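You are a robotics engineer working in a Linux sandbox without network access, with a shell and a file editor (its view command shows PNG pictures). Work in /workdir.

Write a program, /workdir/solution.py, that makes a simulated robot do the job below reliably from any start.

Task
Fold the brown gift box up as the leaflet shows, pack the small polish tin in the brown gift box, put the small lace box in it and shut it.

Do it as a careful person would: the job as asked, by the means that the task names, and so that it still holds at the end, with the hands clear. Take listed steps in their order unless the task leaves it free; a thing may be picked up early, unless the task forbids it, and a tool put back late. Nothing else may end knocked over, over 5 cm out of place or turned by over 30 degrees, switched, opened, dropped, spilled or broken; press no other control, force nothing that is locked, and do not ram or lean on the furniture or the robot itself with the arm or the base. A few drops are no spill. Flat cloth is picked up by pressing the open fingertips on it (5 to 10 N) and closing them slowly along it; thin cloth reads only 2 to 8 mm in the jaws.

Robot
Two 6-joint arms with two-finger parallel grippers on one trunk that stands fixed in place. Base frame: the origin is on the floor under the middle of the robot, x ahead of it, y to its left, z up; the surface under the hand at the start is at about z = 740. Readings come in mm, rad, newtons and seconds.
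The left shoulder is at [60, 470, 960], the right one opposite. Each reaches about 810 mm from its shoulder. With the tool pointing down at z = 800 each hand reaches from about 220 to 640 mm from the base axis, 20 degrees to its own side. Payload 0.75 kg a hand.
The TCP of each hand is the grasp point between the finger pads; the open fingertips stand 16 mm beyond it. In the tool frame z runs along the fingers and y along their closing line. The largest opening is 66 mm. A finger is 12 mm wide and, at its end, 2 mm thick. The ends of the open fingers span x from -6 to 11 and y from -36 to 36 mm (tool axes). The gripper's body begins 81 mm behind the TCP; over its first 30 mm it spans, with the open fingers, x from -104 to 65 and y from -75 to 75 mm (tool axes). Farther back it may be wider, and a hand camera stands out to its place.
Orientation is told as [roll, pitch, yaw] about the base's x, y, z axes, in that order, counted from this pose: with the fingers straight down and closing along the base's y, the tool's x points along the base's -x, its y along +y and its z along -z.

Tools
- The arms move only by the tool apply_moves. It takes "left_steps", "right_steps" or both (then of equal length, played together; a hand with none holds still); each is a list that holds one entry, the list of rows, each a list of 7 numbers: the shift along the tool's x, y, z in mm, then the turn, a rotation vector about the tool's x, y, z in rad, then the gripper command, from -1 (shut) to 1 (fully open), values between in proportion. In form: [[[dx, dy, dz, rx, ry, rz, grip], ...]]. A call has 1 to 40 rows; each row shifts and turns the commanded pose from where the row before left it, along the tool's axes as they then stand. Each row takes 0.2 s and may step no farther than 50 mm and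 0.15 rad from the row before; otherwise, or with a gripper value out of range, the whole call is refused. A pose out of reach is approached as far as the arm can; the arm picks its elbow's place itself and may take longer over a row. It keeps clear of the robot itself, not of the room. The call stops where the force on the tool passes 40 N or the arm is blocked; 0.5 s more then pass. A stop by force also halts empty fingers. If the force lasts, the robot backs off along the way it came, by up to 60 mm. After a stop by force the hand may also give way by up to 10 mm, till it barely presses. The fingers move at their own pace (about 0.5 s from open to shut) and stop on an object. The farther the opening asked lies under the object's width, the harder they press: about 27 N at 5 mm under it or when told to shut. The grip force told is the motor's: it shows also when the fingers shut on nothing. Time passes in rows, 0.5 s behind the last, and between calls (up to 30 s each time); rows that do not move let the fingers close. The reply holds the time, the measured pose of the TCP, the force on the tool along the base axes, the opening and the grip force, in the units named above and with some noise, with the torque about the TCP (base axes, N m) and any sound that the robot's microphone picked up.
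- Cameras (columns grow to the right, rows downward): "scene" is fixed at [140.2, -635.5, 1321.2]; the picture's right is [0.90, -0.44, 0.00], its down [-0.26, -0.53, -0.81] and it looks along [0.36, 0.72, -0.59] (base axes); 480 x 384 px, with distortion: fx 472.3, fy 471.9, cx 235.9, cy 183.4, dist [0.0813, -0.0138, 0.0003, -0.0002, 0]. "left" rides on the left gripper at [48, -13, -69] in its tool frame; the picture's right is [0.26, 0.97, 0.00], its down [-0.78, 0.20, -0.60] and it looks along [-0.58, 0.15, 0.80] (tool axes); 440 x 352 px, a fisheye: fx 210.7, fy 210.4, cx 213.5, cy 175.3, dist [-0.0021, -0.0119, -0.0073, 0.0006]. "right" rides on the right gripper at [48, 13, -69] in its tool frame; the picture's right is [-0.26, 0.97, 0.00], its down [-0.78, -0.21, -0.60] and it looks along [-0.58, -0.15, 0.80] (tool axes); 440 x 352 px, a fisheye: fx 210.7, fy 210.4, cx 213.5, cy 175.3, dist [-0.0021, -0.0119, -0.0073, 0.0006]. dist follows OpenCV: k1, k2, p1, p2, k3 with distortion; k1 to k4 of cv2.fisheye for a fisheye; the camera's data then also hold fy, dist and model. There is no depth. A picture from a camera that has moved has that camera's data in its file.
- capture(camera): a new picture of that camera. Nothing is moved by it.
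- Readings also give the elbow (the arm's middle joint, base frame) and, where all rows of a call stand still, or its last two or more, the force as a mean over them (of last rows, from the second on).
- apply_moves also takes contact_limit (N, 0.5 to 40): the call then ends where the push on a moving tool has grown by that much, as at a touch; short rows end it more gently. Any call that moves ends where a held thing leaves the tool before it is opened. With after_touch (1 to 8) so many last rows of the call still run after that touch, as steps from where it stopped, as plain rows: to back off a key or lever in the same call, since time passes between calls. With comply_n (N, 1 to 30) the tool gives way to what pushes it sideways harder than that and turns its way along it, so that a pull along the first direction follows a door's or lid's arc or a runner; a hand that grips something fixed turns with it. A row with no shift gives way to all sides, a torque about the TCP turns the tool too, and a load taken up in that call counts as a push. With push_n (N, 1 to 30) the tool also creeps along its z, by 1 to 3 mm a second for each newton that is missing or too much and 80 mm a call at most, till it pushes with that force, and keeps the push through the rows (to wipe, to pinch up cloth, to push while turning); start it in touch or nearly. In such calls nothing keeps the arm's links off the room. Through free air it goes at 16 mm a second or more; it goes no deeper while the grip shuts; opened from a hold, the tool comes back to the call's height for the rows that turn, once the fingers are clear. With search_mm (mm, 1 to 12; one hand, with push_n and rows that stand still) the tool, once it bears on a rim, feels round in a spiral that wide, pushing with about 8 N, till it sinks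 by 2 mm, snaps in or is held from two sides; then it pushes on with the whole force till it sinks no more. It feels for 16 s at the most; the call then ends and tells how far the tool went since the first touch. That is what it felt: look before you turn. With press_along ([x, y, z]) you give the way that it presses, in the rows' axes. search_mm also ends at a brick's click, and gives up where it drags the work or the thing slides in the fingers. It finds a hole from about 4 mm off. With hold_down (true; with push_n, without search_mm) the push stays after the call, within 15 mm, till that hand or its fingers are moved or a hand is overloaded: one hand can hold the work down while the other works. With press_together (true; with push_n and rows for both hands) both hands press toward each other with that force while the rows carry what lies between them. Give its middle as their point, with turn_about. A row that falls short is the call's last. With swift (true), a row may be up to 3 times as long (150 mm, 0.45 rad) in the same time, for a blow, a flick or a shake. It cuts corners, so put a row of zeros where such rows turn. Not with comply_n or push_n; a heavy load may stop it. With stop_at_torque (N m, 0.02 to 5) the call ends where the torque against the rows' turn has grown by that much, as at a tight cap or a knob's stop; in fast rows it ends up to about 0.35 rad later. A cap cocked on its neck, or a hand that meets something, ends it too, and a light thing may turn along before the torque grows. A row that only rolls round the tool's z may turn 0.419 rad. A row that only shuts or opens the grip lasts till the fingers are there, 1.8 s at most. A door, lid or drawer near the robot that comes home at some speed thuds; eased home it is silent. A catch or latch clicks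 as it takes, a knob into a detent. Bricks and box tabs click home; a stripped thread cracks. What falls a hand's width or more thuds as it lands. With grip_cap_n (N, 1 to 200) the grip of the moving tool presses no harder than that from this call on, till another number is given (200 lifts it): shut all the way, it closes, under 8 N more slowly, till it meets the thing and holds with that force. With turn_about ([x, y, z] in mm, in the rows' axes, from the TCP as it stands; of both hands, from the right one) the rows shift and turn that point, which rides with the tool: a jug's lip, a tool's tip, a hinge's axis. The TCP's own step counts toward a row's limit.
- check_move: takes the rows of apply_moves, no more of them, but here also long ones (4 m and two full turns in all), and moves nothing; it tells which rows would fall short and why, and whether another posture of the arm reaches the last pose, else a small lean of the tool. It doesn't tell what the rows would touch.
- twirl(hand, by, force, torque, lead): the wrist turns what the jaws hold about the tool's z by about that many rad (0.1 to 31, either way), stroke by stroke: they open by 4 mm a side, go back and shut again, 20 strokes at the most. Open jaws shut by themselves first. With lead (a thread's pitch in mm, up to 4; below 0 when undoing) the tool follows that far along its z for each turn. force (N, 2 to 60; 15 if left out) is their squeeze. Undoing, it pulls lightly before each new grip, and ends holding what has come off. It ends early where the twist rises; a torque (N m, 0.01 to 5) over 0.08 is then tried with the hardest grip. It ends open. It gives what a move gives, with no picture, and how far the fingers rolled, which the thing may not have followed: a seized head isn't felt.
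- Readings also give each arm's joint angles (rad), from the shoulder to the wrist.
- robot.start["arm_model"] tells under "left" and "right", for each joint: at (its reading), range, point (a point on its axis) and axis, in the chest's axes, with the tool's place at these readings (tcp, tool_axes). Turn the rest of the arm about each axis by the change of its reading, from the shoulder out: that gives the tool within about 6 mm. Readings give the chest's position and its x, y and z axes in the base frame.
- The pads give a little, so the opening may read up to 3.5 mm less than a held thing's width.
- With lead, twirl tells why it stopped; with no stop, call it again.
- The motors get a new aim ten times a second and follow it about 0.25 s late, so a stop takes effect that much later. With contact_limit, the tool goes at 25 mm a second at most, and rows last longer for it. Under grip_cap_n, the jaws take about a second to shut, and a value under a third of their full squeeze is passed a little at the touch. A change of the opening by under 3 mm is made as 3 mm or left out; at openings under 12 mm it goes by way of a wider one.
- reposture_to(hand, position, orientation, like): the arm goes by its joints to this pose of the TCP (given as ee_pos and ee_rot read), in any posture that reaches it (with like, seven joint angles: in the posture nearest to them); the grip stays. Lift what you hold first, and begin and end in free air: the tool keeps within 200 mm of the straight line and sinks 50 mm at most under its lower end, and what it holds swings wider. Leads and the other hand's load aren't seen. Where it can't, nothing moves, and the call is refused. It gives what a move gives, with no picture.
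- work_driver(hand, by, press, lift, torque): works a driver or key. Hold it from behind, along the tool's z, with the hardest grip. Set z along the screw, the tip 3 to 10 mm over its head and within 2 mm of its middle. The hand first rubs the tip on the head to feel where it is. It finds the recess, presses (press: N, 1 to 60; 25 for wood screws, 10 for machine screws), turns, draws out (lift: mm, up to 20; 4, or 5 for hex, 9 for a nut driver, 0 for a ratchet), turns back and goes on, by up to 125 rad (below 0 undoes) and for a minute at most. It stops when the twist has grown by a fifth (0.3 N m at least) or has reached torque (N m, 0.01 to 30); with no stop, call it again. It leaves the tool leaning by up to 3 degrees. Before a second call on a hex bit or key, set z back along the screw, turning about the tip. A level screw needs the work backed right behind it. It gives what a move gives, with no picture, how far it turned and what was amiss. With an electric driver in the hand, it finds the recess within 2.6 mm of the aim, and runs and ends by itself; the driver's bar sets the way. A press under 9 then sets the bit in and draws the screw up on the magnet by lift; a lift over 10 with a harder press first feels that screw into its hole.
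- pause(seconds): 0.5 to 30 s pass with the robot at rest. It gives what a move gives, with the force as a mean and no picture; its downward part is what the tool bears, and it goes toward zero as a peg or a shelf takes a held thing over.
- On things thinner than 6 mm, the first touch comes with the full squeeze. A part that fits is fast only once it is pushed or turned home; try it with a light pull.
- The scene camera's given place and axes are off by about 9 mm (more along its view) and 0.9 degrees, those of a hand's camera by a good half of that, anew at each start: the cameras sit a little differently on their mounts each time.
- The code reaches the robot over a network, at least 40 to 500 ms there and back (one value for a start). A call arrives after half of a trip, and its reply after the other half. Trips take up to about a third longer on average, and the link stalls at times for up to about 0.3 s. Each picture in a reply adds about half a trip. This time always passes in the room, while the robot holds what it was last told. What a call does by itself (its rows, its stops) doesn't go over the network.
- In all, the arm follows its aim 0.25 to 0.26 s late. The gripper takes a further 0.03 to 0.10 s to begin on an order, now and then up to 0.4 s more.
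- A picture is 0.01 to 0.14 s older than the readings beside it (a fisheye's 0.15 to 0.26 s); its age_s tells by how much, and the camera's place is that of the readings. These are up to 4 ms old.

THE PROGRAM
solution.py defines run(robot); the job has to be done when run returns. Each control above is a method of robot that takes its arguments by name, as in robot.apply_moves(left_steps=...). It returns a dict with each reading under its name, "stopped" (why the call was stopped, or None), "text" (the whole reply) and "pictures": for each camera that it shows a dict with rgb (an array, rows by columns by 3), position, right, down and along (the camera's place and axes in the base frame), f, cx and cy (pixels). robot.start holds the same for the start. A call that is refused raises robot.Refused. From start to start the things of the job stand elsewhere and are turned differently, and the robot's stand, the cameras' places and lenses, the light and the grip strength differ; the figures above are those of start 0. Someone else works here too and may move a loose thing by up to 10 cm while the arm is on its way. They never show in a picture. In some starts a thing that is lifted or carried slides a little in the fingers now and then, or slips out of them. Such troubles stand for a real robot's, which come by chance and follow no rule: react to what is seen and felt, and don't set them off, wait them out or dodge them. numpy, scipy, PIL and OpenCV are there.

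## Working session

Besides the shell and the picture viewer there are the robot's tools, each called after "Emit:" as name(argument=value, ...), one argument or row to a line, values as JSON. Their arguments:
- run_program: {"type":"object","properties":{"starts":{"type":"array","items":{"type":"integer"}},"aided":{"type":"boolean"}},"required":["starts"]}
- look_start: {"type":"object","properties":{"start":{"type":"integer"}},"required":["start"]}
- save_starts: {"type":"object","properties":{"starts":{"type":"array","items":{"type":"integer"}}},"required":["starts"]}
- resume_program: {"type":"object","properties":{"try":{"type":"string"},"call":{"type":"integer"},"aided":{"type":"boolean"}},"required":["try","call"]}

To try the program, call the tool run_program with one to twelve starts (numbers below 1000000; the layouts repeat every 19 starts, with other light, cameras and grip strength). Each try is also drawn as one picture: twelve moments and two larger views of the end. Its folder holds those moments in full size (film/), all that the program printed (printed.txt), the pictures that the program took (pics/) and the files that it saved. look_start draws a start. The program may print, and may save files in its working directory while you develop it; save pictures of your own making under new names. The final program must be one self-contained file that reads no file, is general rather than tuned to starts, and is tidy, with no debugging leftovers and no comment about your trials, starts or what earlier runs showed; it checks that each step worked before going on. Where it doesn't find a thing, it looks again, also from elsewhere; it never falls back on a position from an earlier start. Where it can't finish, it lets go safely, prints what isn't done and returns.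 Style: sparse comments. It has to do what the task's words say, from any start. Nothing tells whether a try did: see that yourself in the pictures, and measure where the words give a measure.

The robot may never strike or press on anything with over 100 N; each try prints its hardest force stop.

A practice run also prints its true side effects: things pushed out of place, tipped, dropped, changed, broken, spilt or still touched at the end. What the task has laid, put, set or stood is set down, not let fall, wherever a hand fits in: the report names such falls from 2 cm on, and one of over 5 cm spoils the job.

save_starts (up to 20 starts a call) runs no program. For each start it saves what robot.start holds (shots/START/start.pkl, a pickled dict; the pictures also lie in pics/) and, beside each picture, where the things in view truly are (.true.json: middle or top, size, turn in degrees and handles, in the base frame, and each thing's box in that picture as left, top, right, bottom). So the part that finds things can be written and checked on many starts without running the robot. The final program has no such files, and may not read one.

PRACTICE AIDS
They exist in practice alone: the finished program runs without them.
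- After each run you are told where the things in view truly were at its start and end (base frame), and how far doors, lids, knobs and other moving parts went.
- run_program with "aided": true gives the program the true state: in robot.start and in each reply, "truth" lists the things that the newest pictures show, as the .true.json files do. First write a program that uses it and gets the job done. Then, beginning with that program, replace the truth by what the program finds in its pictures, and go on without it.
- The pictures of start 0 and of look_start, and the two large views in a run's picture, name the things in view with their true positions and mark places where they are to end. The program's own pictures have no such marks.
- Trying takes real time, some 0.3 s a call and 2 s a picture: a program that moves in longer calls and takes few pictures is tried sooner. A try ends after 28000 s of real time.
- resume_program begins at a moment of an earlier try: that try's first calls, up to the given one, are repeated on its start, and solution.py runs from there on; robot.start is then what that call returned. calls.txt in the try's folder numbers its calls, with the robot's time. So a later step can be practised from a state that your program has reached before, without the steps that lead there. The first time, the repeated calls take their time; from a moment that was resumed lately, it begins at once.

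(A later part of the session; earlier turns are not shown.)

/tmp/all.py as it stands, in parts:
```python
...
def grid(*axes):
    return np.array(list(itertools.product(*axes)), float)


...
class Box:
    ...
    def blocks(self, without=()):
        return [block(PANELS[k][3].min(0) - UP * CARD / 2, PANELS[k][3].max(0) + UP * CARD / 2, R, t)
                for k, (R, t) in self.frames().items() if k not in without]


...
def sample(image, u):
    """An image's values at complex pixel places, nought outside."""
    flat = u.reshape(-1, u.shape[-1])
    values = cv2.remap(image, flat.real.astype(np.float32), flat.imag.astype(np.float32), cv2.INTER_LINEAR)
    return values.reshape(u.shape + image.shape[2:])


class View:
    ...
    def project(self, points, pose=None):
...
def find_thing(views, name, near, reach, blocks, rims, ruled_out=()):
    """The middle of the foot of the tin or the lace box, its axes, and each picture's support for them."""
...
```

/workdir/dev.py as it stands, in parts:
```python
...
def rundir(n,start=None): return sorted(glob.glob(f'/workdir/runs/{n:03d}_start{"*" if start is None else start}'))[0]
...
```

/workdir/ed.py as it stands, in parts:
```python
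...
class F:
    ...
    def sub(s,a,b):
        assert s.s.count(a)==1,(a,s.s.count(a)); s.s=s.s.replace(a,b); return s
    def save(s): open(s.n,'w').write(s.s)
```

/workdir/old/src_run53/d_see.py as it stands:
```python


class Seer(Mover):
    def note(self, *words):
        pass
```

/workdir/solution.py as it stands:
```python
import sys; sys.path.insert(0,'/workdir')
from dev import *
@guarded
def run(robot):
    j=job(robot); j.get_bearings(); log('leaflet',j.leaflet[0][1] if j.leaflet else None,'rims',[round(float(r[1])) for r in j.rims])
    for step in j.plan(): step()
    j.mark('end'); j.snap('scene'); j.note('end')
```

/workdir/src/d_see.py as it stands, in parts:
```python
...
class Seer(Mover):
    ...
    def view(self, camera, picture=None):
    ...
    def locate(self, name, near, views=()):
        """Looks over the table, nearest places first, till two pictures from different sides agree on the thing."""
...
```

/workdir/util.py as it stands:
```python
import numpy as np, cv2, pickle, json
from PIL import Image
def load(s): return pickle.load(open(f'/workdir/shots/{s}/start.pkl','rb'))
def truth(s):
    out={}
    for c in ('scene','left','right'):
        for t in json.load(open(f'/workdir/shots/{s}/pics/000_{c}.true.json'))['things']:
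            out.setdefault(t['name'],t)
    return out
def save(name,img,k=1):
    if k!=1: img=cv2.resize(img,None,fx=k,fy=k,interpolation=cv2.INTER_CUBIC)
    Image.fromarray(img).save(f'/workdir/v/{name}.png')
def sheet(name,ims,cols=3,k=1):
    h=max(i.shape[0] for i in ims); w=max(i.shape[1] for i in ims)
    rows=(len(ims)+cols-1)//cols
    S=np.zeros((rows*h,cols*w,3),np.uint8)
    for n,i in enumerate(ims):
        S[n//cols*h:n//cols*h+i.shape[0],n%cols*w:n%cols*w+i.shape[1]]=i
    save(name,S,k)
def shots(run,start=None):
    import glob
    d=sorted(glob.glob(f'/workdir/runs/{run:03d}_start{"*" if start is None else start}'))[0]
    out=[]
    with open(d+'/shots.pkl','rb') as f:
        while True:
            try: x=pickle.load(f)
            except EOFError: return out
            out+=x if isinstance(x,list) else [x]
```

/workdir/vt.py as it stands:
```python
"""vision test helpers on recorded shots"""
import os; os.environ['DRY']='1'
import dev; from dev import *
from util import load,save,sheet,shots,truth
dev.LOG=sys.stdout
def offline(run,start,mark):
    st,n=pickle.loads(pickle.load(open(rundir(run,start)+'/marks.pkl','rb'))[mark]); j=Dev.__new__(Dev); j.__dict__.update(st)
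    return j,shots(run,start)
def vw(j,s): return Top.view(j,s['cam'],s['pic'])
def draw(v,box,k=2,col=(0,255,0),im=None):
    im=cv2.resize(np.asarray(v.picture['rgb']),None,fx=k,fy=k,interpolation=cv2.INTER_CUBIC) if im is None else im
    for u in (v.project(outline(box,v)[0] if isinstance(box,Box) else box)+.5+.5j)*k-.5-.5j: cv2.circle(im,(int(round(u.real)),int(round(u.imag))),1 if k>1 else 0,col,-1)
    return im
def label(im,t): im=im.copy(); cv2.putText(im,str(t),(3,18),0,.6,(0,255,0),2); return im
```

```bash
cd /workdir && for k in 11 13; do echo "=== $k"; sed -n '/== rolling/,$p' runs/057_start$k/log.txt | grep -av locate | cut -c1-200; done; ls runs/057_start6 runs/057_start6/film
```

```text
=== 11
== rolling the inner wall over call 248 t=0 cpu=103
248 rolling the inner wall over left 2.9 Le[1 0 7] Re[-2  2 -4] | 
256 over | fw=88 wt=70 iw=13 rlw=-3
257 down Le[ 1  5 10] | wt=96 iw=46 rs=90 rfe=90 ls=90
258 pinched 18.2 Le[ 0  4 10] | iw=62
263 level 9.1 Le[-1  1 10] Re[-3  1 -2] | wt=70 iw=108
272 seated Le[-1  3  8] | y=13 wt=90 iw=89 rlw=0 heard: click, click
279 fit 2 () 0.81 2757 782.0 | #54 d(-3 -0 0.3) wt:101/90 rlw:-4/0 lfe:95/90 | 
== folding the right lid wing call 279 t=0 cpu=109
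279 shift left [400.  90. 195.] 0.0 Le[0 0 4] | 
288 fit 2 () 0.81 2591 781.0 | #56 d(-3 -0 0.4) wt:99/89 iw:85/90 lfe:95/90 | x=403 y=89 yaw=194
288 folding the right lid wing right 1.8 Le[-1 -2  4] | 
296 held Le[ 2 -4  0] | x=400 y=93 z=3 rock=10 lid=12 rfe=93 rlw=18
302 top Le[-3 -8 -1] | x=394 yaw=199 rlw=149
310 fit 2 () 0.80 2775 776.0 | #58 d(-3 -1 0.3) wt:99/89 iw:84/90 lfe:95/90 | x=398 y=91 yaw=197 rock=-0 lid=15 rfe=90 rlw=91
== folding the lid flap call 310 t=0 cpu=114
310 folding the lid flap right 1.0 Le[-1  0  6] | 
318 held Le[ 2 -3  4] | y=94 lid=12 lf=24 rfe=93 lfe=95
322 top Le[ 2 -5 -1] | y=97 rock=9 lf=82
329 fit 2 () 0.78 3115 809.0 | #60 d(-2 -1 0.4) wt:99/89 iw:85/90 rfe:93/90 lfe:95/90 | x=396 y=93 yaw=197 rock=-1 lid=15 lf=40 rfe=90 lfe=90
== folding the left lid wing call 329 t=0 cpu=116
329 shift left [415.  60. 145.] 0.0 Le[0 0 4] Re[ 1  5 -1] | 
338 fit 2 () 0.73 3102 624.0 | #62 d(-3 0 0.8) wt:99/89 iw:84/90 rfe:93/90 | x=414 y=60 yaw=144 lfe=95
338 folding the left lid wing right 0.8 Re[-3  2 -1] | 
346 held Le[4 1 0] | x=407 y=65 yaw=147 z=8 rock=18 roll=9 lid=13 llw=5
352 top Le[10  6 -1] Re[ 0  2 -4] | x=389 y=62 z=21 rock=33 roll=33 lbe=108 llw=2
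360 fit 2 () 0.76 3056 680.0 | #64 d(-3 -0 0.4) wt:99/89 iw:83/90 lf:43/39 rfe:93/90 | x=419 y=48 yaw=138 z=2 rock=-1 roll=-0 lid=14 lbe=92
366 fit 4 () 0.77 6676 1614.0 | #66 d(-2 1 0.5) wt:99/89 iw:82/90 rfe:94/90 | 
366 folding the left lid wing right 1.0 Le[1 0 4] Re[ 1  4 -2] | 
372 held | x=414 y=53 yaw=141 z=7 rock=17 roll=8 rfe=94 llw=7
378 top Le[ 6  0 -1] | x=419 y=48 yaw=137 z=1 rock=9 roll=0 llw=153
386 fit 2 () 0.72 3002 605.0 | #68 d(-2 1 0.4) wt:98/89 iw:81/90 rfe:94/90 | rock=-0 lid=14 rfe=90 llw=94
== raising the back wall call 386 t=0 cpu=127
386 raising the back wall right 3.0 Le[1 2 4] Re[-3  4 -4] | 
394 TROUBLE stopped in row 9 (right hand): the force on the tool passed its limit at 40 N (the readings are from after the | x=449 y=85 yaw=136 lid=20 lf=59 lfe=90
402 fit 2 () 0.27 2042 -21.0 | #70 d(-40 -40 0.7) wt:98/89 iw:81/90 bw:46/-0 lid:23/13 lf:41/46 rfe:94/90 | lid=13 lf=46 lfe=95
402 fit 2 (120, 36) 0.76 3539 758.0 | #70 d(-2 1 0.2) wt:98/89 iw:81/90 lf:42/46 rfe:95/90 | 
408 fit 4 () 0.75 7308 1610.0 | #72 d(-2 1 0.4) wt:98/89 iw:81/90 rfe:95/90 | 
408 shift left [415.  60. 145.] 0.0 Re[2 4 1] | 
417 fit 2 () 0.75 3354 676.0 | #74 d(-2 1 0.0) wt:99/89 iw:81/90 rfe:95/90 | x=417 y=59 yaw=145
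417 raising the back wall right 1.7 Re[2 3 0] | 
432 top Le[ 2 -3 -1] Re[ 0 -3 13] | y=62 bw=91 rbe=112 lfe=90 lbe=112
439 fit 2 () 0.80 2556 620.0 | #76 d(-3 -0 0.0) wt:99/89 iw:80/90 rfe:95/90 | bw=47 lid=14 rbe=92 lfe=95 lbe=92
== tin call 439 t=0 cpu=150
439 tin left 1.8 Re[-1  1  5] | 
441 spot tin [402.9 279.6 740. ] 0.92 Re[-1  1  7] | #77 true [405. 280. 749.] yaw -75.0
445 gripped 52.3 Re[-1  1  9] | lfe=95
447 fit 1 () 0.72 1742 360.0 | #78 d(-3 1 0.4) wt:98/89 iw:81/90 rfe:95/90 lfe:95/90 | lfe=90 lbe=92
450 set down 52.3 Re[ 0  1 11] | 
453 spot tin [383.1  83.6 742.8] 0.94 Re[ 0  1 11] | #79 true [385.  84. 752.] yaw -89.0
457 fit 2 () 0.81 2468 624.0 | #81 d(-3 -0 0.2) wt:99/89 iw:80/90 lf:49/46 rfe:94/90 | lfe=95
== lace box call 457 t=0 cpu=151
457 lace box left 2.9 | 
459 spot lace box [533.9 283.6 740. ] 0.94 | #82 true [537. 282. 749.] yaw -76.0
464 gripped 41.1 | 
466 fit 1 () 0.66 1992 184.0 | #83 d(-4 -1 0.3) wt:99/89 iw:80/90 lf:49/46 rfe:94/90 lfe:95/90 | rlw=93
469 set down 41.1 | 
472 spot lace box [441.4  39.1 742.8] 0.88 | #84 true [444.  41. 752.] yaw 144.0
476 fit 2 () 0.77 2468 602.0 | #86 d(-3 -1 0.3) wt:100/89 iw:80/90 lf:51/46 rfe:94/90 | rlw=91 lfe=94
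== shutting the box call 476 t=0 cpu=152
476 shutting the box right 2.4 Re[-1  3  1] | 
483 half Le[-3 -1  5] | y=64 bw=91 lid=57 lfe=90
489 tucked Le[-2 -4  3] | x=418 y=61 bw=84 lid=70 lf=93 rbe=89 lbe=89
490 down | lid=74 lf=108
491 down Le[-4  0  3] Re[ 1  2 -4] | lid=80 lf=93 rlw=93
492 down Le[-2  4  2] | lid=84
493 out | 
495 front Re[ 2  3 -5] | lid=93 lf=86
501 fit 2 () 0.92 2058 512.0 | #88 d(-3 -1 0.1) wt:98/89 iw:80/90 lf:83/86 rfe:93/90 | rlw=90 lfe=95
== pressing the lid home call 501 t=0 cpu=156
== end call 501 t=0 cpu=156
502 end Re[0 4 0] | 
=== 13
== rolling the inner wall over call 213 t=0 cpu=78
213 rolling the inner wall over left 2.8 Le[0 2 4] | 
221 over Le[2 3 3] | fw=91 wt=68 iw=13 rlw=-4 lbe=92
222 down Le[3 5 6] | fw=88 wt=97 iw=47 rs=91 rfe=90 ls=91 lfe=90
223 pinched 18.8 Le[0 5 8] Re[ 1  4 -1] | wt=94 iw=65
227 level 8.4 Le[-1  0  8] Re[ 1  4 -1] | wt=81 iw=100 heard: click, click
236 seated Re[ 2  3 -2] | wt=90 iw=89 rlw=0
243 fit 2 () 0.79 2737 711.0 | #45 d(-1 -3 -0.3) wt:103/90 iw:85/89 rlw:-4/0 lfe:95/90 | lbe=90
== folding the right lid wing call 243 t=0 cpu=85
243 shift left [400.  90. 195.] 0.0 | 
252 fit 2 () 0.82 2728 791.0 | #47 d(-0 -2 -0.3) wt:103/89 iw:85/90 rlw:-4/0 lfe:96/90 | x=401 y=91 lbe=92
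252 folding the right lid wing right 1.8 | 
258 held Re[-2 -3 -2] | x=394 y=96 z=4 rock=11 lid=13 rfe=92 rlw=18
264 top Le[-4 -7 -1] | x=389 yaw=201 z=1 rlw=148
272 fit 2 () 0.80 2875 745.0 | #49 d(-0 -2 -0.2) wt:103/89 iw:85/90 lfe:96/90 | x=393 rock=-0 lid=15 rfe=90 rlw=90 lbe=90
== folding the lid flap call 272 t=0 cpu=91
272 folding the lid flap right 1.1 Le[1 3 1] Re[0 2 4] | 
280 held Le[ 2 -2  4] | y=98 rock=2 lid=12 lf=25 rfe=92 lfe=96 lbe=92
284 top Le[ 3 -5 -1] Re[-1  2 -3] | y=101 rock=10 lf=81
291 fit 2 () 0.76 3268 754.0 | #51 d(0 -3 -0.3) wt:103/89 iw:86/90 lfe:95/90 | x=390 y=97 yaw=200 rock=-0 lid=15 lf=40 rfe=90 lfe=90
== folding the left lid wing call 291 t=0 cpu=93
291 shift left [415.  60. 145.] 0.0 | 
300 fit 2 () 0.76 3337 775.0 | #53 d(-1 -2 -0.2) wt:103/89 iw:86/90 lid:12/16 | x=413 y=65 yaw=145 lfe=94
300 folding the left lid wing right 0.8 | 
306 held Le[7 2 0] | y=71 rock=12 lid=13 rfe=92 llw=21
312 top Le[8 3 0] | llw=154
320 fit 2 () 0.75 3495 766.0 | #55 d(0 -1 -0.4) wt:102/89 iw:85/90 | rock=-0 lid=15 rfe=90 llw=94
== raising the back wall call 320 t=0 cpu=96
320 raising the back wall right 2.1 Le[-3  0  3] | 
335 top Le[ 5 -1 -1] Re[ 0 -5 18] | y=75 bw=91 lid=12 rbe=112 lfe=90 lbe=112
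342 fit 2 () 0.77 2278 497.0 | #57 d(-0 0 -0.4) wt:102/89 iw:85/90 lid:19/23 lf:42/37 rfe:93/90 | bw=48 lid=23 lf=37 rbe=92 lfe=96 lbe=93
== tin call 342 t=0 cpu=99
342 tin left 1.6 Le[-2  2  3] | 
344 spot tin [334.1 325.6 740. ] 0.86 Le[3 1 2] | #58 true [333. 327. 749.] yaw -91.0
349 gripped 52.6 | 
351 fit 1 () 0.61 1909 237.0 | #59 d(-0 -0 -0.3) wt:102/89 iw:85/90 lid:19/23 lf:42/37 ls:87/91 lfe:96/90 | ls=91 lfe=90 lbe=93
355 set down 52.6 | 
358 spot tin [380.4  96.1 742.8] 0.9 | #60 true [380.  98. 752.] yaw -108.0
362 fit 2 () 0.77 2138 443.0 | #62 d(-1 -1 -0.4) wt:102/89 iw:86/90 lid:19/23 lf:41/37 rfe:93/90 | lfe=96
== lace box call 362 t=0 cpu=101
362 lace box left 2.3 Re[-1  3 -2] | 
364 spot lace box [502.1 316.6 740. ] 0.94 | #63 true [501. 317. 749.] yaw -102.0
367 gripped 41.4 | 
369 fit 1 () 0.46 1727 135.0 | #64 d(-0 -1 -0.2) wt:102/89 iw:85/90 lid:18/23 lf:41/37 rfe:94/90 lfe:96/90 | lfe=90 lbe=93
369 fit 1 (120, 36) 0.31 1895 47.0 | #64 d(39 -96 -3.1) wt:103/89 iw:86/90 lid:19/23 lf:41/37 rfe:94/90 lfe:95/90 | 
373 set down 41.2 | lfe=96 lbe=91
375 TROUBLE the box is not where it was Le[-1 -1  3] | 
385 fit 2 () 0.76 2240 482.0 | #66 d(-1 0 -0.2) wt:102/89 iw:86/90 lid:18/23 lf:41/37 rfe:94/90 | ls=90 lbe=93
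389 lace box left 2.3 Le[ 0  3 -6] | 
391 spot lace box [501.1 316.6 740. ] 0.94 Le[-1  2 -4] | #69 true [499. 319. 749.] yaw -101.0
396 gripped 41.2 Le[ 2  3 -3] Re[2 0 4] | ls=88 lfe=95
398 fit 1 () 0.50 1717 129.0 | #70 d(-6 3 0.1) wt:102/89 iw:86/90 bw:52/48 lid:19/23 lf:41/37 rfe:95/90 lfe:95/90 | rlw=92 lfe=90 lbe=93
398 fit 1 (120, 36) 0.49 1680 172.0 | #70 d(-11 -60 -2.1) fw:93/89 wt:103/89 iw:86/90 lid:18/23 lf:41/37 rfe:94/90 lfe:97/90 | 
403 set down 41.2 Re[2 0 6] | 
406 spot lace box [434.2  55.3 742.8] 0.94 Re[2 1 6] | #71 true [436.  58. 752.] yaw 145.0
410 fit 2 () 0.78 2236 489.0 | #73 d(-1 -1 -0.2) wt:102/89 iw:86/90 lid:18/23 rfe:94/90 | rlw=90 lfe=95
== shutting the box call 410 t=0 cpu=105
410 shutting the box right 2.5 | 
418 half Le[-2  0  4] Re[1 0 4] | bw=91 lid=55 lfe=90
424 tucked | bw=86 lid=66 lf=110
425 down Le[-2  3  2] | lf=122
426 down Le[-3  3  3] | lid=73
427 down Le[-1  2  4] | lid=82 lf=93 rbe=89 lbe=89
428 out | 
430 front | lid=93 lf=87
436 fit 2 () 0.89 1966 535.0 | #75 d(-2 -6 -0.5) wt:102/89 iw:86/90 bw:91/87 lf:81/87 rs:96/91 rfe:94/90 | lfe=94
== pressing the lid home call 436 t=0 cpu=109
== end call 436 t=0 cpu=109
437 end Re[ 3  3 -2] | 
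runs/057_start6:
calls.txt
film
film.png
log.txt
marks.pkl
pics
printed.txt
shots.pkl
solution.py
start.pkl

runs/057_start6/film:
00_0s.png
01_55s.png
02_99s.png
03_179s.png
04_261s.png
05_377s.png
06_575s.png
07_801s.png
08_1054s.png
09_1301s.png
10_1526s.png
11_1743s.png
```

```bash
cd /workdir && cat > t1.py <<'E'
from vt import *
ims=[]
for st,idx in ((4,(16,20)),(7,(16,23)),(10,(16,22))):
    S=shots(57,st)
    for i in idx:
        ims.append(label(np.asarray(S[i]['pic']['rgb']),f"{st} #{i} {S[i]['cam']}"))
sheet('a',ims,3)
E
python3 t1.py
```

```text
(no output)
```

View /workdir/v/a.png

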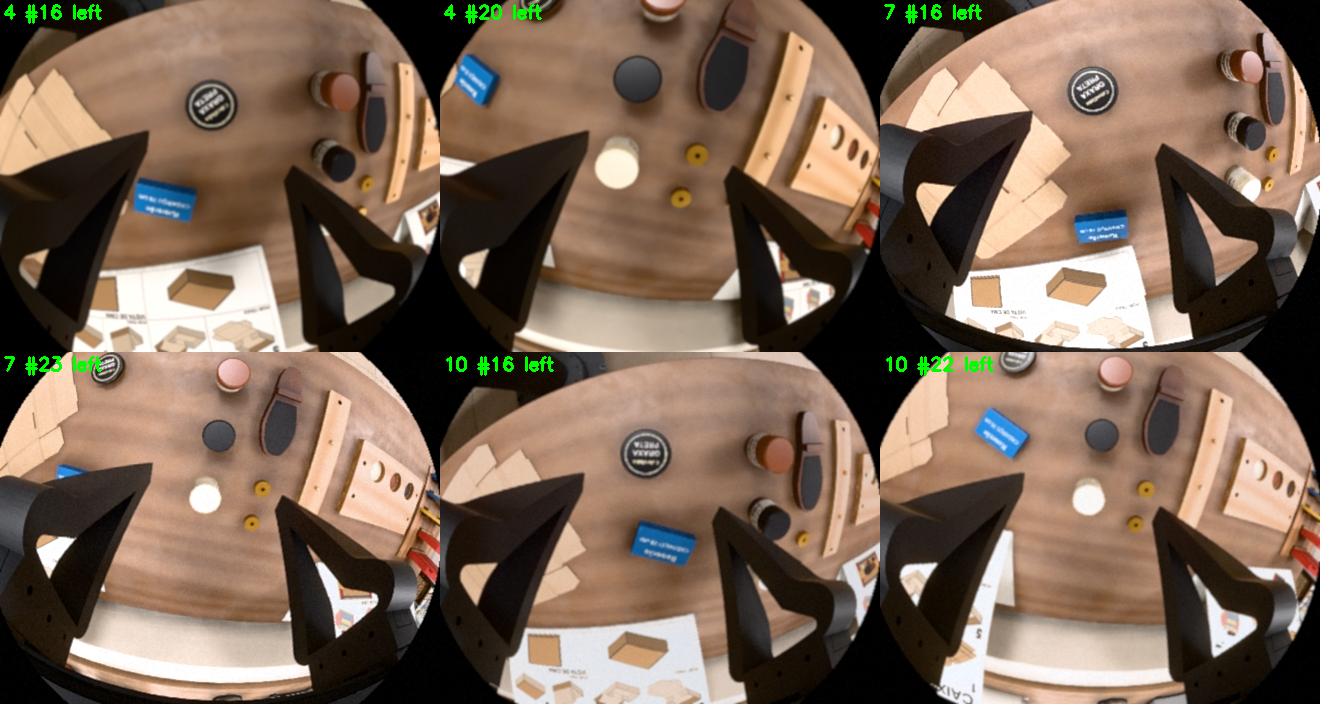

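```bash
cd /workdir && cat > t1.py <<'E'
from vt import *
DISC=np.array([p for p in grid(range(-15,16,5),range(-15,16,5),[19]) if norm(p[:2])<17])
def tex(v,p): 
    a=sample(v.light,v.project(p+DISC)[None])[0]; return a.std(),a.mean()
for st in (6,9,11,13):
    j,S=offline(57,st,'raising the lid'); n0=[i for i,s in enumerate(S) if s['n']>pickle.loads(pickle.load(open(rundir(57,st)+'/marks.pkl','rb'))['raising the lid'])[1]][0]
    tin=j.things['tin'][0]; blocks=j.leaflet+j.box.blocks(['base'])
    print('==',st)
    for i in list(range(n0))[-14:]:
        v=vw(j,S[i])
        p,_,sc=find_thing([v],'tin',tin,7,blocks,j.rims)
        q,_,sq=find_thing([v],'tin',np.array([480,480,740.]),112,blocks,j.rims)
        if sc[0]>.3 or sq[0]>.45: print(i,S[i]['cam'],'tin d%.0f %.2f tex %.2f %.1f'%(norm(v.p-p),sc[0],*tex(v,p)),'| false',q[:2],'d%.0f %.2f tex %.2f %.1f'%(norm(v.p-q),sq[0],*tex(v,q)))
E
python3 t1.py
```

```text
== 6
25 left tin d440 0.37 tex 0.16 4.9 | false [560. 473.] d659 0.68 tex 0.16 4.6
31 right tin d444 0.19 tex 0.14 5.2 | false [530. 473.] d619 0.54 tex 0.14 4.6
32 right tin d496 -0.02 tex 0.23 4.9 | false [496. 521.] d703 0.53 tex 0.35 4.7
36 left tin d294 0.00 tex 0.00 0.0 | false [514. 424.] d321 0.46 tex 0.11 4.6
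37 left tin d303 0.94 tex 0.12 5.4 | false [516. 419.] d341 0.51 tex 0.07 4.1
38 left tin d226 0.83 tex 0.50 4.5 | false [478. 483.] d322 0.49 tex 0.03 4.3
== 9
24 left tin d433 0.47 tex 0.08 5.4 | false [480. 516.] d609 0.49 tex 0.16 4.8
25 left tin d444 0.23 tex 0.11 5.1 | false [507. 516.] d655 0.63 tex 0.21 4.9
29 right tin d603 0.40 tex 0.07 5.3 | false [481. 411.] d685 0.49 tex 0.02 4.3
31 right tin d433 0.00 tex 0.24 4.4 | false [483. 528.] d643 0.50 tex 0.15 4.8
34 left tin d341 0.00 tex 0.00 0.0 | false [460. 451.] d244 0.61 tex 0.11 5.2
35 left tin d312 0.90 tex 0.35 4.8 | false [435. 543.] d406 0.45 tex 0.05 4.6
36 left tin d239 0.95 tex 0.29 5.0 | false [441. 544.] d288 0.26 tex 0.09 4.5
== 11
14 right tin d441 -0.08 tex 0.29 4.5 | false [513. 485.] d625 0.60 tex 0.06 5.0
15 right tin d567 -0.06 tex 0.00 4.0 | false [525. 496.] d791 0.52 tex 0.14 5.0
16 left tin d346 0.00 tex 0.00 0.0 | false [505. 394.] d254 0.72 tex 0.12 5.1
17 left tin d346 0.00 tex 0.00 0.0 | false [505. 394.] d254 0.70 tex 0.12 5.1
18 left tin d275 0.19 tex 1.01 4.6 | false [515. 409.] d248 0.72 tex 0.05 4.3
19 left tin d326 0.05 tex 2.29 2.8 | false [511. 396.] d249 0.62 tex 0.09 4.5
21 left tin d319 0.00 tex 0.00 0.0 | false [511. 417.] d334 0.46 tex 0.07 4.4
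22 left tin d318 0.49 tex 0.14 5.4 | false [515. 418.] d360 0.60 tex 0.09 4.2
23 left tin d350 0.84 tex 0.35 4.7 | false [519. 402.] d321 0.68 tex 0.04 4.2
25 left tin d331 0.77 tex 0.47 4.6 | false [486. 496.] d434 0.40 tex 0.07 4.4
26 left tin d359 0.05 tex 0.45 4.5 | false [529. 404.] d386 0.73 tex 0.14 4.4
27 left tin d382 0.74 tex 0.33 4.7 | false [533. 437.] d523 0.56 tex 0.16 4.3
== 13
9 right tin d609 -0.06 tex 0.00 0.0 | false [458. 549.] d799 0.49 tex 0.11 5.0
11 right tin d525 0.09 tex 0.29 4.9 | false [492. 543.] d760 0.53 tex 0.13 4.9
16 left tin d326 0.15 tex 2.26 4.3 | false [467. 471.] d356 0.54 tex 0.10 4.5
17 left tin d333 0.11 tex 2.54 2.1 | false [432. 543.] d417 0.61 tex 0.11 4.6
18 left tin d356 0.00 tex 0.00 0.0 | false [467. 455.] d310 0.76 tex 0.07 4.5
19 left tin d316 0.87 tex 0.40 4.8 | false [483. 472.] d414 0.64 tex 0.04 4.3
20 left tin d327 0.83 tex 0.37 4.8 | false [480. 455.] d358 0.56 tex 0.04 4.1
```

```bash
cd /workdir && cat ed.py && cat > e1.py <<'E'
from ed import F
f=F('d_see')
f.sub("""    return near, S, scores[i, k]
""","""    return near, S, scores[i, norm(places - near, axis=1) < 5].max(0)


def lettered(view, place):
    \"\"\"Whether a top at the tin's height there is printed, unlike a jar's plain lid.\"\"\"
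    return sample(view.light, view.project(place + grid(*[range(-12, 13, 4)] * 2, [19]))[None]).std() > .25
""")
f.sub("norm(places - p, axis=1) - 30 for p in ruled_out","norm(places - p, axis=1) - 40 for p in ruled_out")
f.sub("till two pictures from different sides agree on the thing","till one picture is beyond doubt or two from different sides agree")
f.sub("""            if scores.max() > .72 and any(a @ b < .97 for a in sights for b in sights):
""","""            plain = any(score > .8 and norm(place - view.p) < 400 and (name != 'tin' or lettered(view, place)) for view, score in zip(views, scores))
            if plain or scores.max() > .72 and any(a @ b < .97 for a in sights for b in sights):
""")
f.sub("(.62 if targets else .35)","(.72 if targets else .35)")
f.sub("""        for name in ('lace box', 'tin'):
            self.locate(name, self.box.at([0, -280, 0]), views)
""","""        self.locate('lace box', self.box.at([0, 0, 0]), views)
        self.locate('tin', self.things['lace box'][0], views)
""")
f.save()
E
python3 e1.py; grep -n "def locate" -A26 src/d_see.py | head -5
```

```text
"""edit helpers"""
class F:
    def __init__(s,n): s.n='/workdir/src/'+n if '/' not in n else n; s.s=open(s.n).read()
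    def rep(s,a,b,new):
        i=s.s.index(a); j=s.s.index(b,i) if b else len(s.s); s.s=s.s[:i]+new+s.s[j:]; return s
    def sub(s,a,b):
        assert s.s.count(a)==1,(a,s.s.count(a)); s.s=s.s.replace(a,b); return s
    def save(s): open(s.n,'w').write(s.s)
498:    def locate(self, name, near, views=()):
499-        """Looks over the table, nearest places first, till two pictures from different sides agree on the thing."""
500-        views, checked = list(views), []
501-        targets = sorted(grid((330, 480), range(-450, 451, 180), [TABLE]), key=lambda p: norm(p - near))
502-        targets = [p for p in [near, *targets] if inside(self.rims, p) > -60]Traceback (most recent call last):
  File "/workdir/e1.py", line 2, in <module>
    f=F('d_see')
  File "/workdir/ed.py", line 3, in __init__
    def __init__(s,n): s.n='/workdir/src/'+n if '/' not in n else n; s.s=open(s.n).read()
                                                                         ~~~~^^^^^
FileNotFoundError: [Errno 2] No such file or directory: '/workdir/src/d_see'
```

```bash
cd /workdir && cat dry.py dry_mock.py build.py; python3 - <<'E'
from util import *
for s in (8,16):
    T=truth(s)
    print(s)
    for k,t in T.items():
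        if 'gift box' in k and k!='brown gift box': continue
        print('  ',k,np.round(t.get('centre',t.get('top'))),np.round(t.get('size',[0])),t.get('yaw'))
E
```

```text
"""kinematic dry run of solution.py: python3 dry.py [start]"""
import sys,os,runpy,time
os.environ['DRY']='1'
from util import load
import dev; from dev import *
from dry_mock import Mock
os.makedirs('/tmp/dry',exist_ok=True); os.chdir('/tmp/dry'); t=time.time()
runpy.run_path('/workdir/solution.py')['run'](Mock(int(sys.argv[1]) if len(sys.argv)>1 else 0)); print('dry ok',round(time.time()-t,1),'s')
from util import load
from dev import *
class Mock:
    def __init__(s,n): s.start=load(n); s.job=None; s.n=n
    def reply(s,**k):
        r=dict(s.start); r['text']=''; r['stopped']=None
        for h,a in s.job.arm.items():
            p,R=a.pose(a.wanted); r[h+'_ee_pos']=p-R@TIP; r[h+'_ee_rot']=Rotation.from_matrix(R@DOWN).as_euler('xyz'); r[h+"_opening"]=a.width if a.width>0 else {"roll":9,"pack":53 if "tin" in s.job.things and not s.job.packed("tin") else 41}.get(next((f.name for f in traceback.extract_stack() if f.name in("roll","pack")),0),2)
        return r
    apply_moves=pause=reposture_to=reply
    def capture(s,**k): return dict(text='',stopped=None,pictures={})
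"""src/*.py -> solution.py (self-contained, without the lines marked '# dev')"""
import glob
src=''.join(open(f).read() for f in sorted(glob.glob('/workdir/src/*.py')))
open('/workdir/solution.py','w').write(''.join(l for l in src.splitlines(True) if not l.rstrip().endswith('# dev')))
8
   brown gift box [ 418. -239.  741.] [173. 133.   3.] 143.0
   small polish tin [519.   4. 749.] [54. 53. 19.] -115.0
   small lace box [620. -72. 749.] [75. 42. 18.] -119.0
   leaflet [ 550. -515.  873.] [420. 193. 265.] -138.0
16
   brown gift box [ 446. -213.  741.] [173. 133.   3.] 123.0
   small polish tin [449.   9. 749.] [54. 53. 19.] -134.0
   small lace box [533.  60. 749.] [75. 42. 18.] -125.0
   leaflet [ 646. -382.  873.] [420. 193. 265.] -130.0
```

```bash
cd /workdir && sed -i "s#'/workdir/src/'+n if#'/workdir/src/'+n.removesuffix('.py')+'.py' if#" ed.py && python3 e1.py && python3 - <<'E'
from util import *
ims=[]
for s in (8,16):
    st=load(s)
    for c in ('scene','left','right'): ims.append(np.asarray(st['pictures'][c]['rgb']))
sheet('a',ims,3)
E
```

```text
(no output)
```

View /workdir/v/a.png

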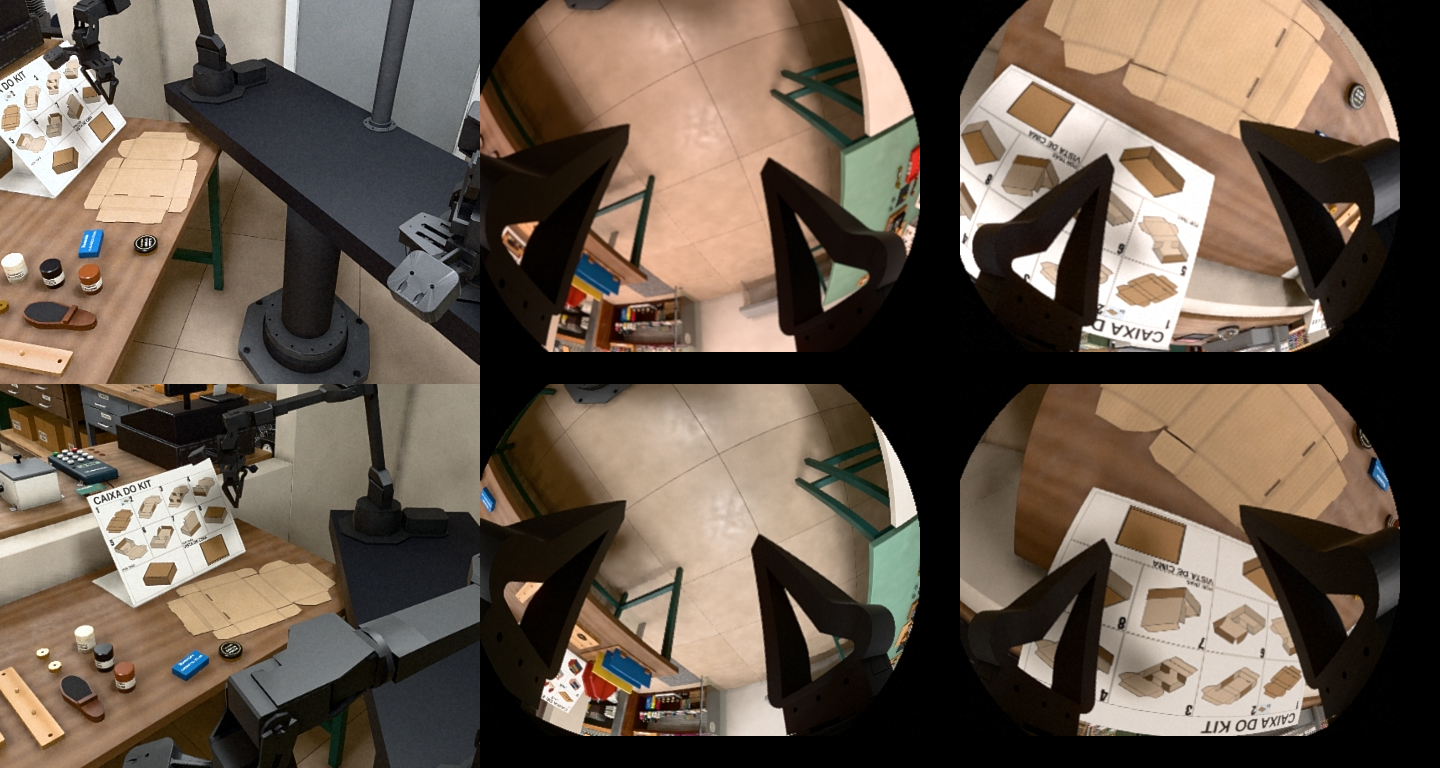

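```bash
cd /workdir && for k in 6 9 11 13; do echo "=== $k"; sed -n '/== raising the lid/,/== folding the front wall/p' runs/057_start$k/log.txt | grep -av "^==" | sed 's/ [0-9]* [0-9.]*\.0 | #[0-9]*//; s/fit 2 ()/fit/' | grep -av "folding the .* ear" | cut -c1-150; done
```

```text
=== 6
84 raising the lid right 1.8 | 
94 top Re[-2 -1 -4] | y=4 lid=53 lf=4
100 fit 0.93 d(-4 -1 -0.5)  | lid=19 lf=1
100 folding the left side right 2.2 | 
104 fit 1 () 0.95 d(-5 -1 -0.4)  | rock=11 lid=12
113 held Le[ 4 -1 -2] | x=436 y=6 rock=0 lid=17 ls=22
119 top Le[ 4  0 -2] Re[-6 -2 10] | ls=141 lfe=-13 lbe=-13
127 fit 0.94 d(-5 -1 -0.4)  | ls=88
127 folding the right side left 1.6 | 
131 fit 1 () 0.95 d(-5 -0 -0.4)  | rock=11 lid=12
140 held Le[ 0  1 -4] | y=2 rock=0 lid=16 rs=25
146 top Le[-1  1  7] Re[-5  2 -1] | x=436 y=-2 rs=149 rfe=-34 rbe=-34
154 fit 0.84 d(-5 -1 -0.2)  | rs=95 rfe=-42 rbe=-42
161 top Le[ 3  5 -3] | x=433 rs=86 rfe=156
169 fit 0.86 d(-5 -1 -0.2)  | x=430 rfe=94
176 top Le[ 6  2 -2] | lbe=153
184 fit 0.84 d(-6 -1 -0.3)  | lbe=92
184 shift left [420.  20. 197.] 0.1 | 
193 fit 0.83 d(-5 -1 -0.1)  | x=420 y=26 yaw=196 rs=90
200 top Le[ 3 -3 -2] | x=418 lfe=152
208 fit 0.82 d(-4 -1 -0.2)  | lfe=91
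215 top Le[ 5 -2 -2] Re[-2  2 -2] | rbe=154
223 fit 0.79 d(-4 -1 -0.3)  | rbe=92
=== 9
78 raising the lid right 0.7 | 
86 top Le[ 1 -5  1] Re[ 1  3 -1] | lid=52 lf=4
92 fit 0.91 d(1 -0 -0.4)  | lid=18 lf=1
92 shift right [425. -20. 147.] 1.6 | 
101 fit 0.93 d(1 -1 -0.5)  | x=423 y=-19 yaw=148 lf=11
101 folding the left side right 2.6 | 
105 fit 1 () 0.91 d(1 -1 -0.7)  | rock=10 lid=12
114 held Le[ 4 -1  0] | x=419 y=-16 rock=0 lid=16 ls=20
120 top Le[ 5 -1  0] Re[-6  1  8] | ls=143 lfe=-18 lbe=-18
128 fit 0.88 d(-0 -0 -0.4)  | ls=91 lfe=-25 lbe=-25
128 folding the right side left 1.5 | 
132 fit 1 () 0.91 d(0 0 -0.5)  | rock=10 lid=12
140 held Le[ 0  0 -3] | rock=0 lid=15 rs=26
146 top Le[0 2 9] | y=-19 rs=152 rfe=-42 rbe=-42
154 fit 0.77 d(-0 -1 -0.3)  | rs=96
161 top Le[ 0  1 -4] | rs=86 rfe=154
169 fit 0.81 d(-0 -0 -0.3)  | rfe=93
176 top Re[ 5 -3 -3] | x=418 rlw=-2 ls=86 lbe=153
184 fit 0.80 d(0 -0 -0.3)  | rlw=0 lbe=88
184 shift left [420.  20. 197.] 0.1 | 
193 fit 0.80 d(1 -0 -0.6)  | y=20 yaw=197 lbe=85
200 top | lfe=152 lbe=88
208 fit 0.78 d(0 -0 -0.3)  | lfe=89 lbe=85
215 top | rbe=154 lbe=88
223 fit 0.75 d(0 -0 -0.3) rbe:89/92 | rbe=92 lbe=85
=== 11
61 raising the lid right 1.1 Re[ 0 -1  9] | 
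71 top Le[ 4 -2 -1] Re[ 2  1 -5] | y=31
77 fit 0.94 d(-3 1 0.4)  | 
77 raising the lid right 1.0 | 
87 top Le[ 4 -3 -1] Re[-4  4 -3] | y=32 lid=52 lf=4
93 fit 0.93 d(-3 -0 0.2)  | lid=17 lf=1
93 shift right [435. -20. 135.] 2.2 | 
102 fit 0.95 d(-3 -0 0.3) lf:6/11 | y=-24 yaw=133 lf=11
102 folding the left side right 1.9 | 
106 fit 1 () 0.87 d(-3 -0 0.2) lf:6/11 | rock=10 lid=11
115 held Le[ 6  0 -1] | x=439 y=-19 rock=0 lid=16 lf=6 ls=24
121 top Le[ 7  0 -1] Re[-4 -2  8] | ls=142 lfe=-16 lbe=-16
129 fit 0.89 d(-3 1 0.5) lf:6/11 | lf=11 ls=86 lfe=-11 lbe=-12
129 folding the right side left 1.7 | 
133 fit 1 () 0.96 d(-3 1 0.2) lf:6/11 | rock=10 lid=12
141 held Le[ 0 -1 -4] | x=439 rock=0 lid=15 lf=6 rs=24
147 top Le[-1  1  9] | y=-20 rs=150 rfe=-36 rbe=-36
155 fit 0.83 d(-4 1 0.4) lf:6/11 | lf=11 rs=95 rfe=-42 rbe=-42
162 top Le[ 1  7 -3] | lf=6 rs=82 rfe=156
170 fit 0.81 d(-4 1 0.6) lf:6/11 | x=436 lf=11 rs=86 rfe=94
177 top Le[ 4  0 -1] | lf=6 lbe=154
185 fit 0.78 d(-4 1 0.7) lf:6/11 | lf=11 lbe=92
185 shift left [420.  20. 197.] 0.1 Re[-1  1 -3] | 
194 fit 0.80 d(-3 -0 0.3) lf:7/11 | x=423 y=21 yaw=196 rs=89 lbe=89
201 top Le[ 5  0 -2] | x=421 lf=7 lfe=152 lbe=92
209 fit 0.76 d(-3 -0 0.3)  | lf=11 lfe=92 lbe=89
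216 top Re[-2 -2 -3] | lf=8 rs=86 rbe=154 lbe=92
224 fit 0.78 d(-3 -0 0.4)  | lf=11 rbe=92 lbe=90
=== 13
46 raising the lid right 1.0 Re[ 1 -1  4] | 
54 top Le[ 3 -4 -1] | x=484 y=30 lid=53 lf=4
60 fit 0.91 d(-0 -3 -0.3)  | lid=18 lf=1
60 shift right [435. -20. 135.] 2.2 | 
70 fit 0.93 d(-1 -2 -0.4)  | x=438 y=-18 yaw=135 lf=10
70 folding the left side right 1.9 | 
74 fit 1 () 0.92 d(-1 -3 -0.6)  | rock=10 lid=12
81 held Le[5 1 0] | x=435 y=-14 rock=0 lid=16 lf=8 ls=19
87 top Le[6 1 0] Re[-6 -2  8] | ls=141 lfe=-14 lbe=-14
95 fit 0.86 d(-1 -2 -0.3)  | lf=10 ls=88
95 folding the right side left 1.7 | 
99 fit 1 () 0.93 d(-1 -1 -0.2)  | rock=10 lid=12
107 held Le[-1  0 -3] | x=436 y=-17 rock=0 lid=16 lf=8 rs=24
113 top Le[0 2 8] | rs=148 rfe=-29 rbe=-29
121 fit 0.81 d(-2 -1 -0.1) rfe:-42/-38 | lf=10 rs=94 rfe=-38 rbe=-38
128 top | rs=86 rfe=155
136 fit 0.78 d(-2 -2 -0.1)  | rfe=93
143 top | lf=7 lbe=155
151 fit 0.76 d(-2 -1 -0.0)  | lf=10 lbe=93
151 shift left [420.  20. 197.] 0.1 | 
160 fit 0.79 d(-1 -2 -0.2)  | x=421 y=23 yaw=196 rs=90 lbe=90
167 top | lf=8 lfe=154 lbe=93
175 fit 0.79 d(-1 -2 -0.2)  | lf=10 lfe=92 lbe=90
182 top | rs=86 rbe=154 lbe=93
190 fit 0.79 d(-1 -2 -0.2)  | rbe=92 lbe=90
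```

```bash
cd /workdir && sed -n '386,397p' runs/057_start11/calls.txt | cut -c1-330; grep -a "TROUBLE" runs/057_start11/log.txt; cat runs/057_start11/printed.txt | cut -c1-400
```

```text
386 1225.7 s capture
387 1232.7 s apply_moves
388 1234.8 s apply_moves
389 1237.3 s apply_moves
390 1242.4 s apply_moves
391 1244.3 s apply_moves
392 1245.9 s apply_moves
393 1248.0 s apply_moves
394 1250.4 s apply_moves
395 1255.0 s apply_moves
396 1259.0 s apply_moves
397 1259.9 s reposture_to
394 TROUBLE stopped in row 9 (right hand): the force on the tool passed its limit at 40 N (the readings are from after the | x=449 y=85 yaw=136 lid=20 lf=59 lfe=90
raise_back: stopped in row 9 (right hand): the force on the tool passed its limit at 40 N (the readings are from after the stop); the commanded pose is now the measured one
```

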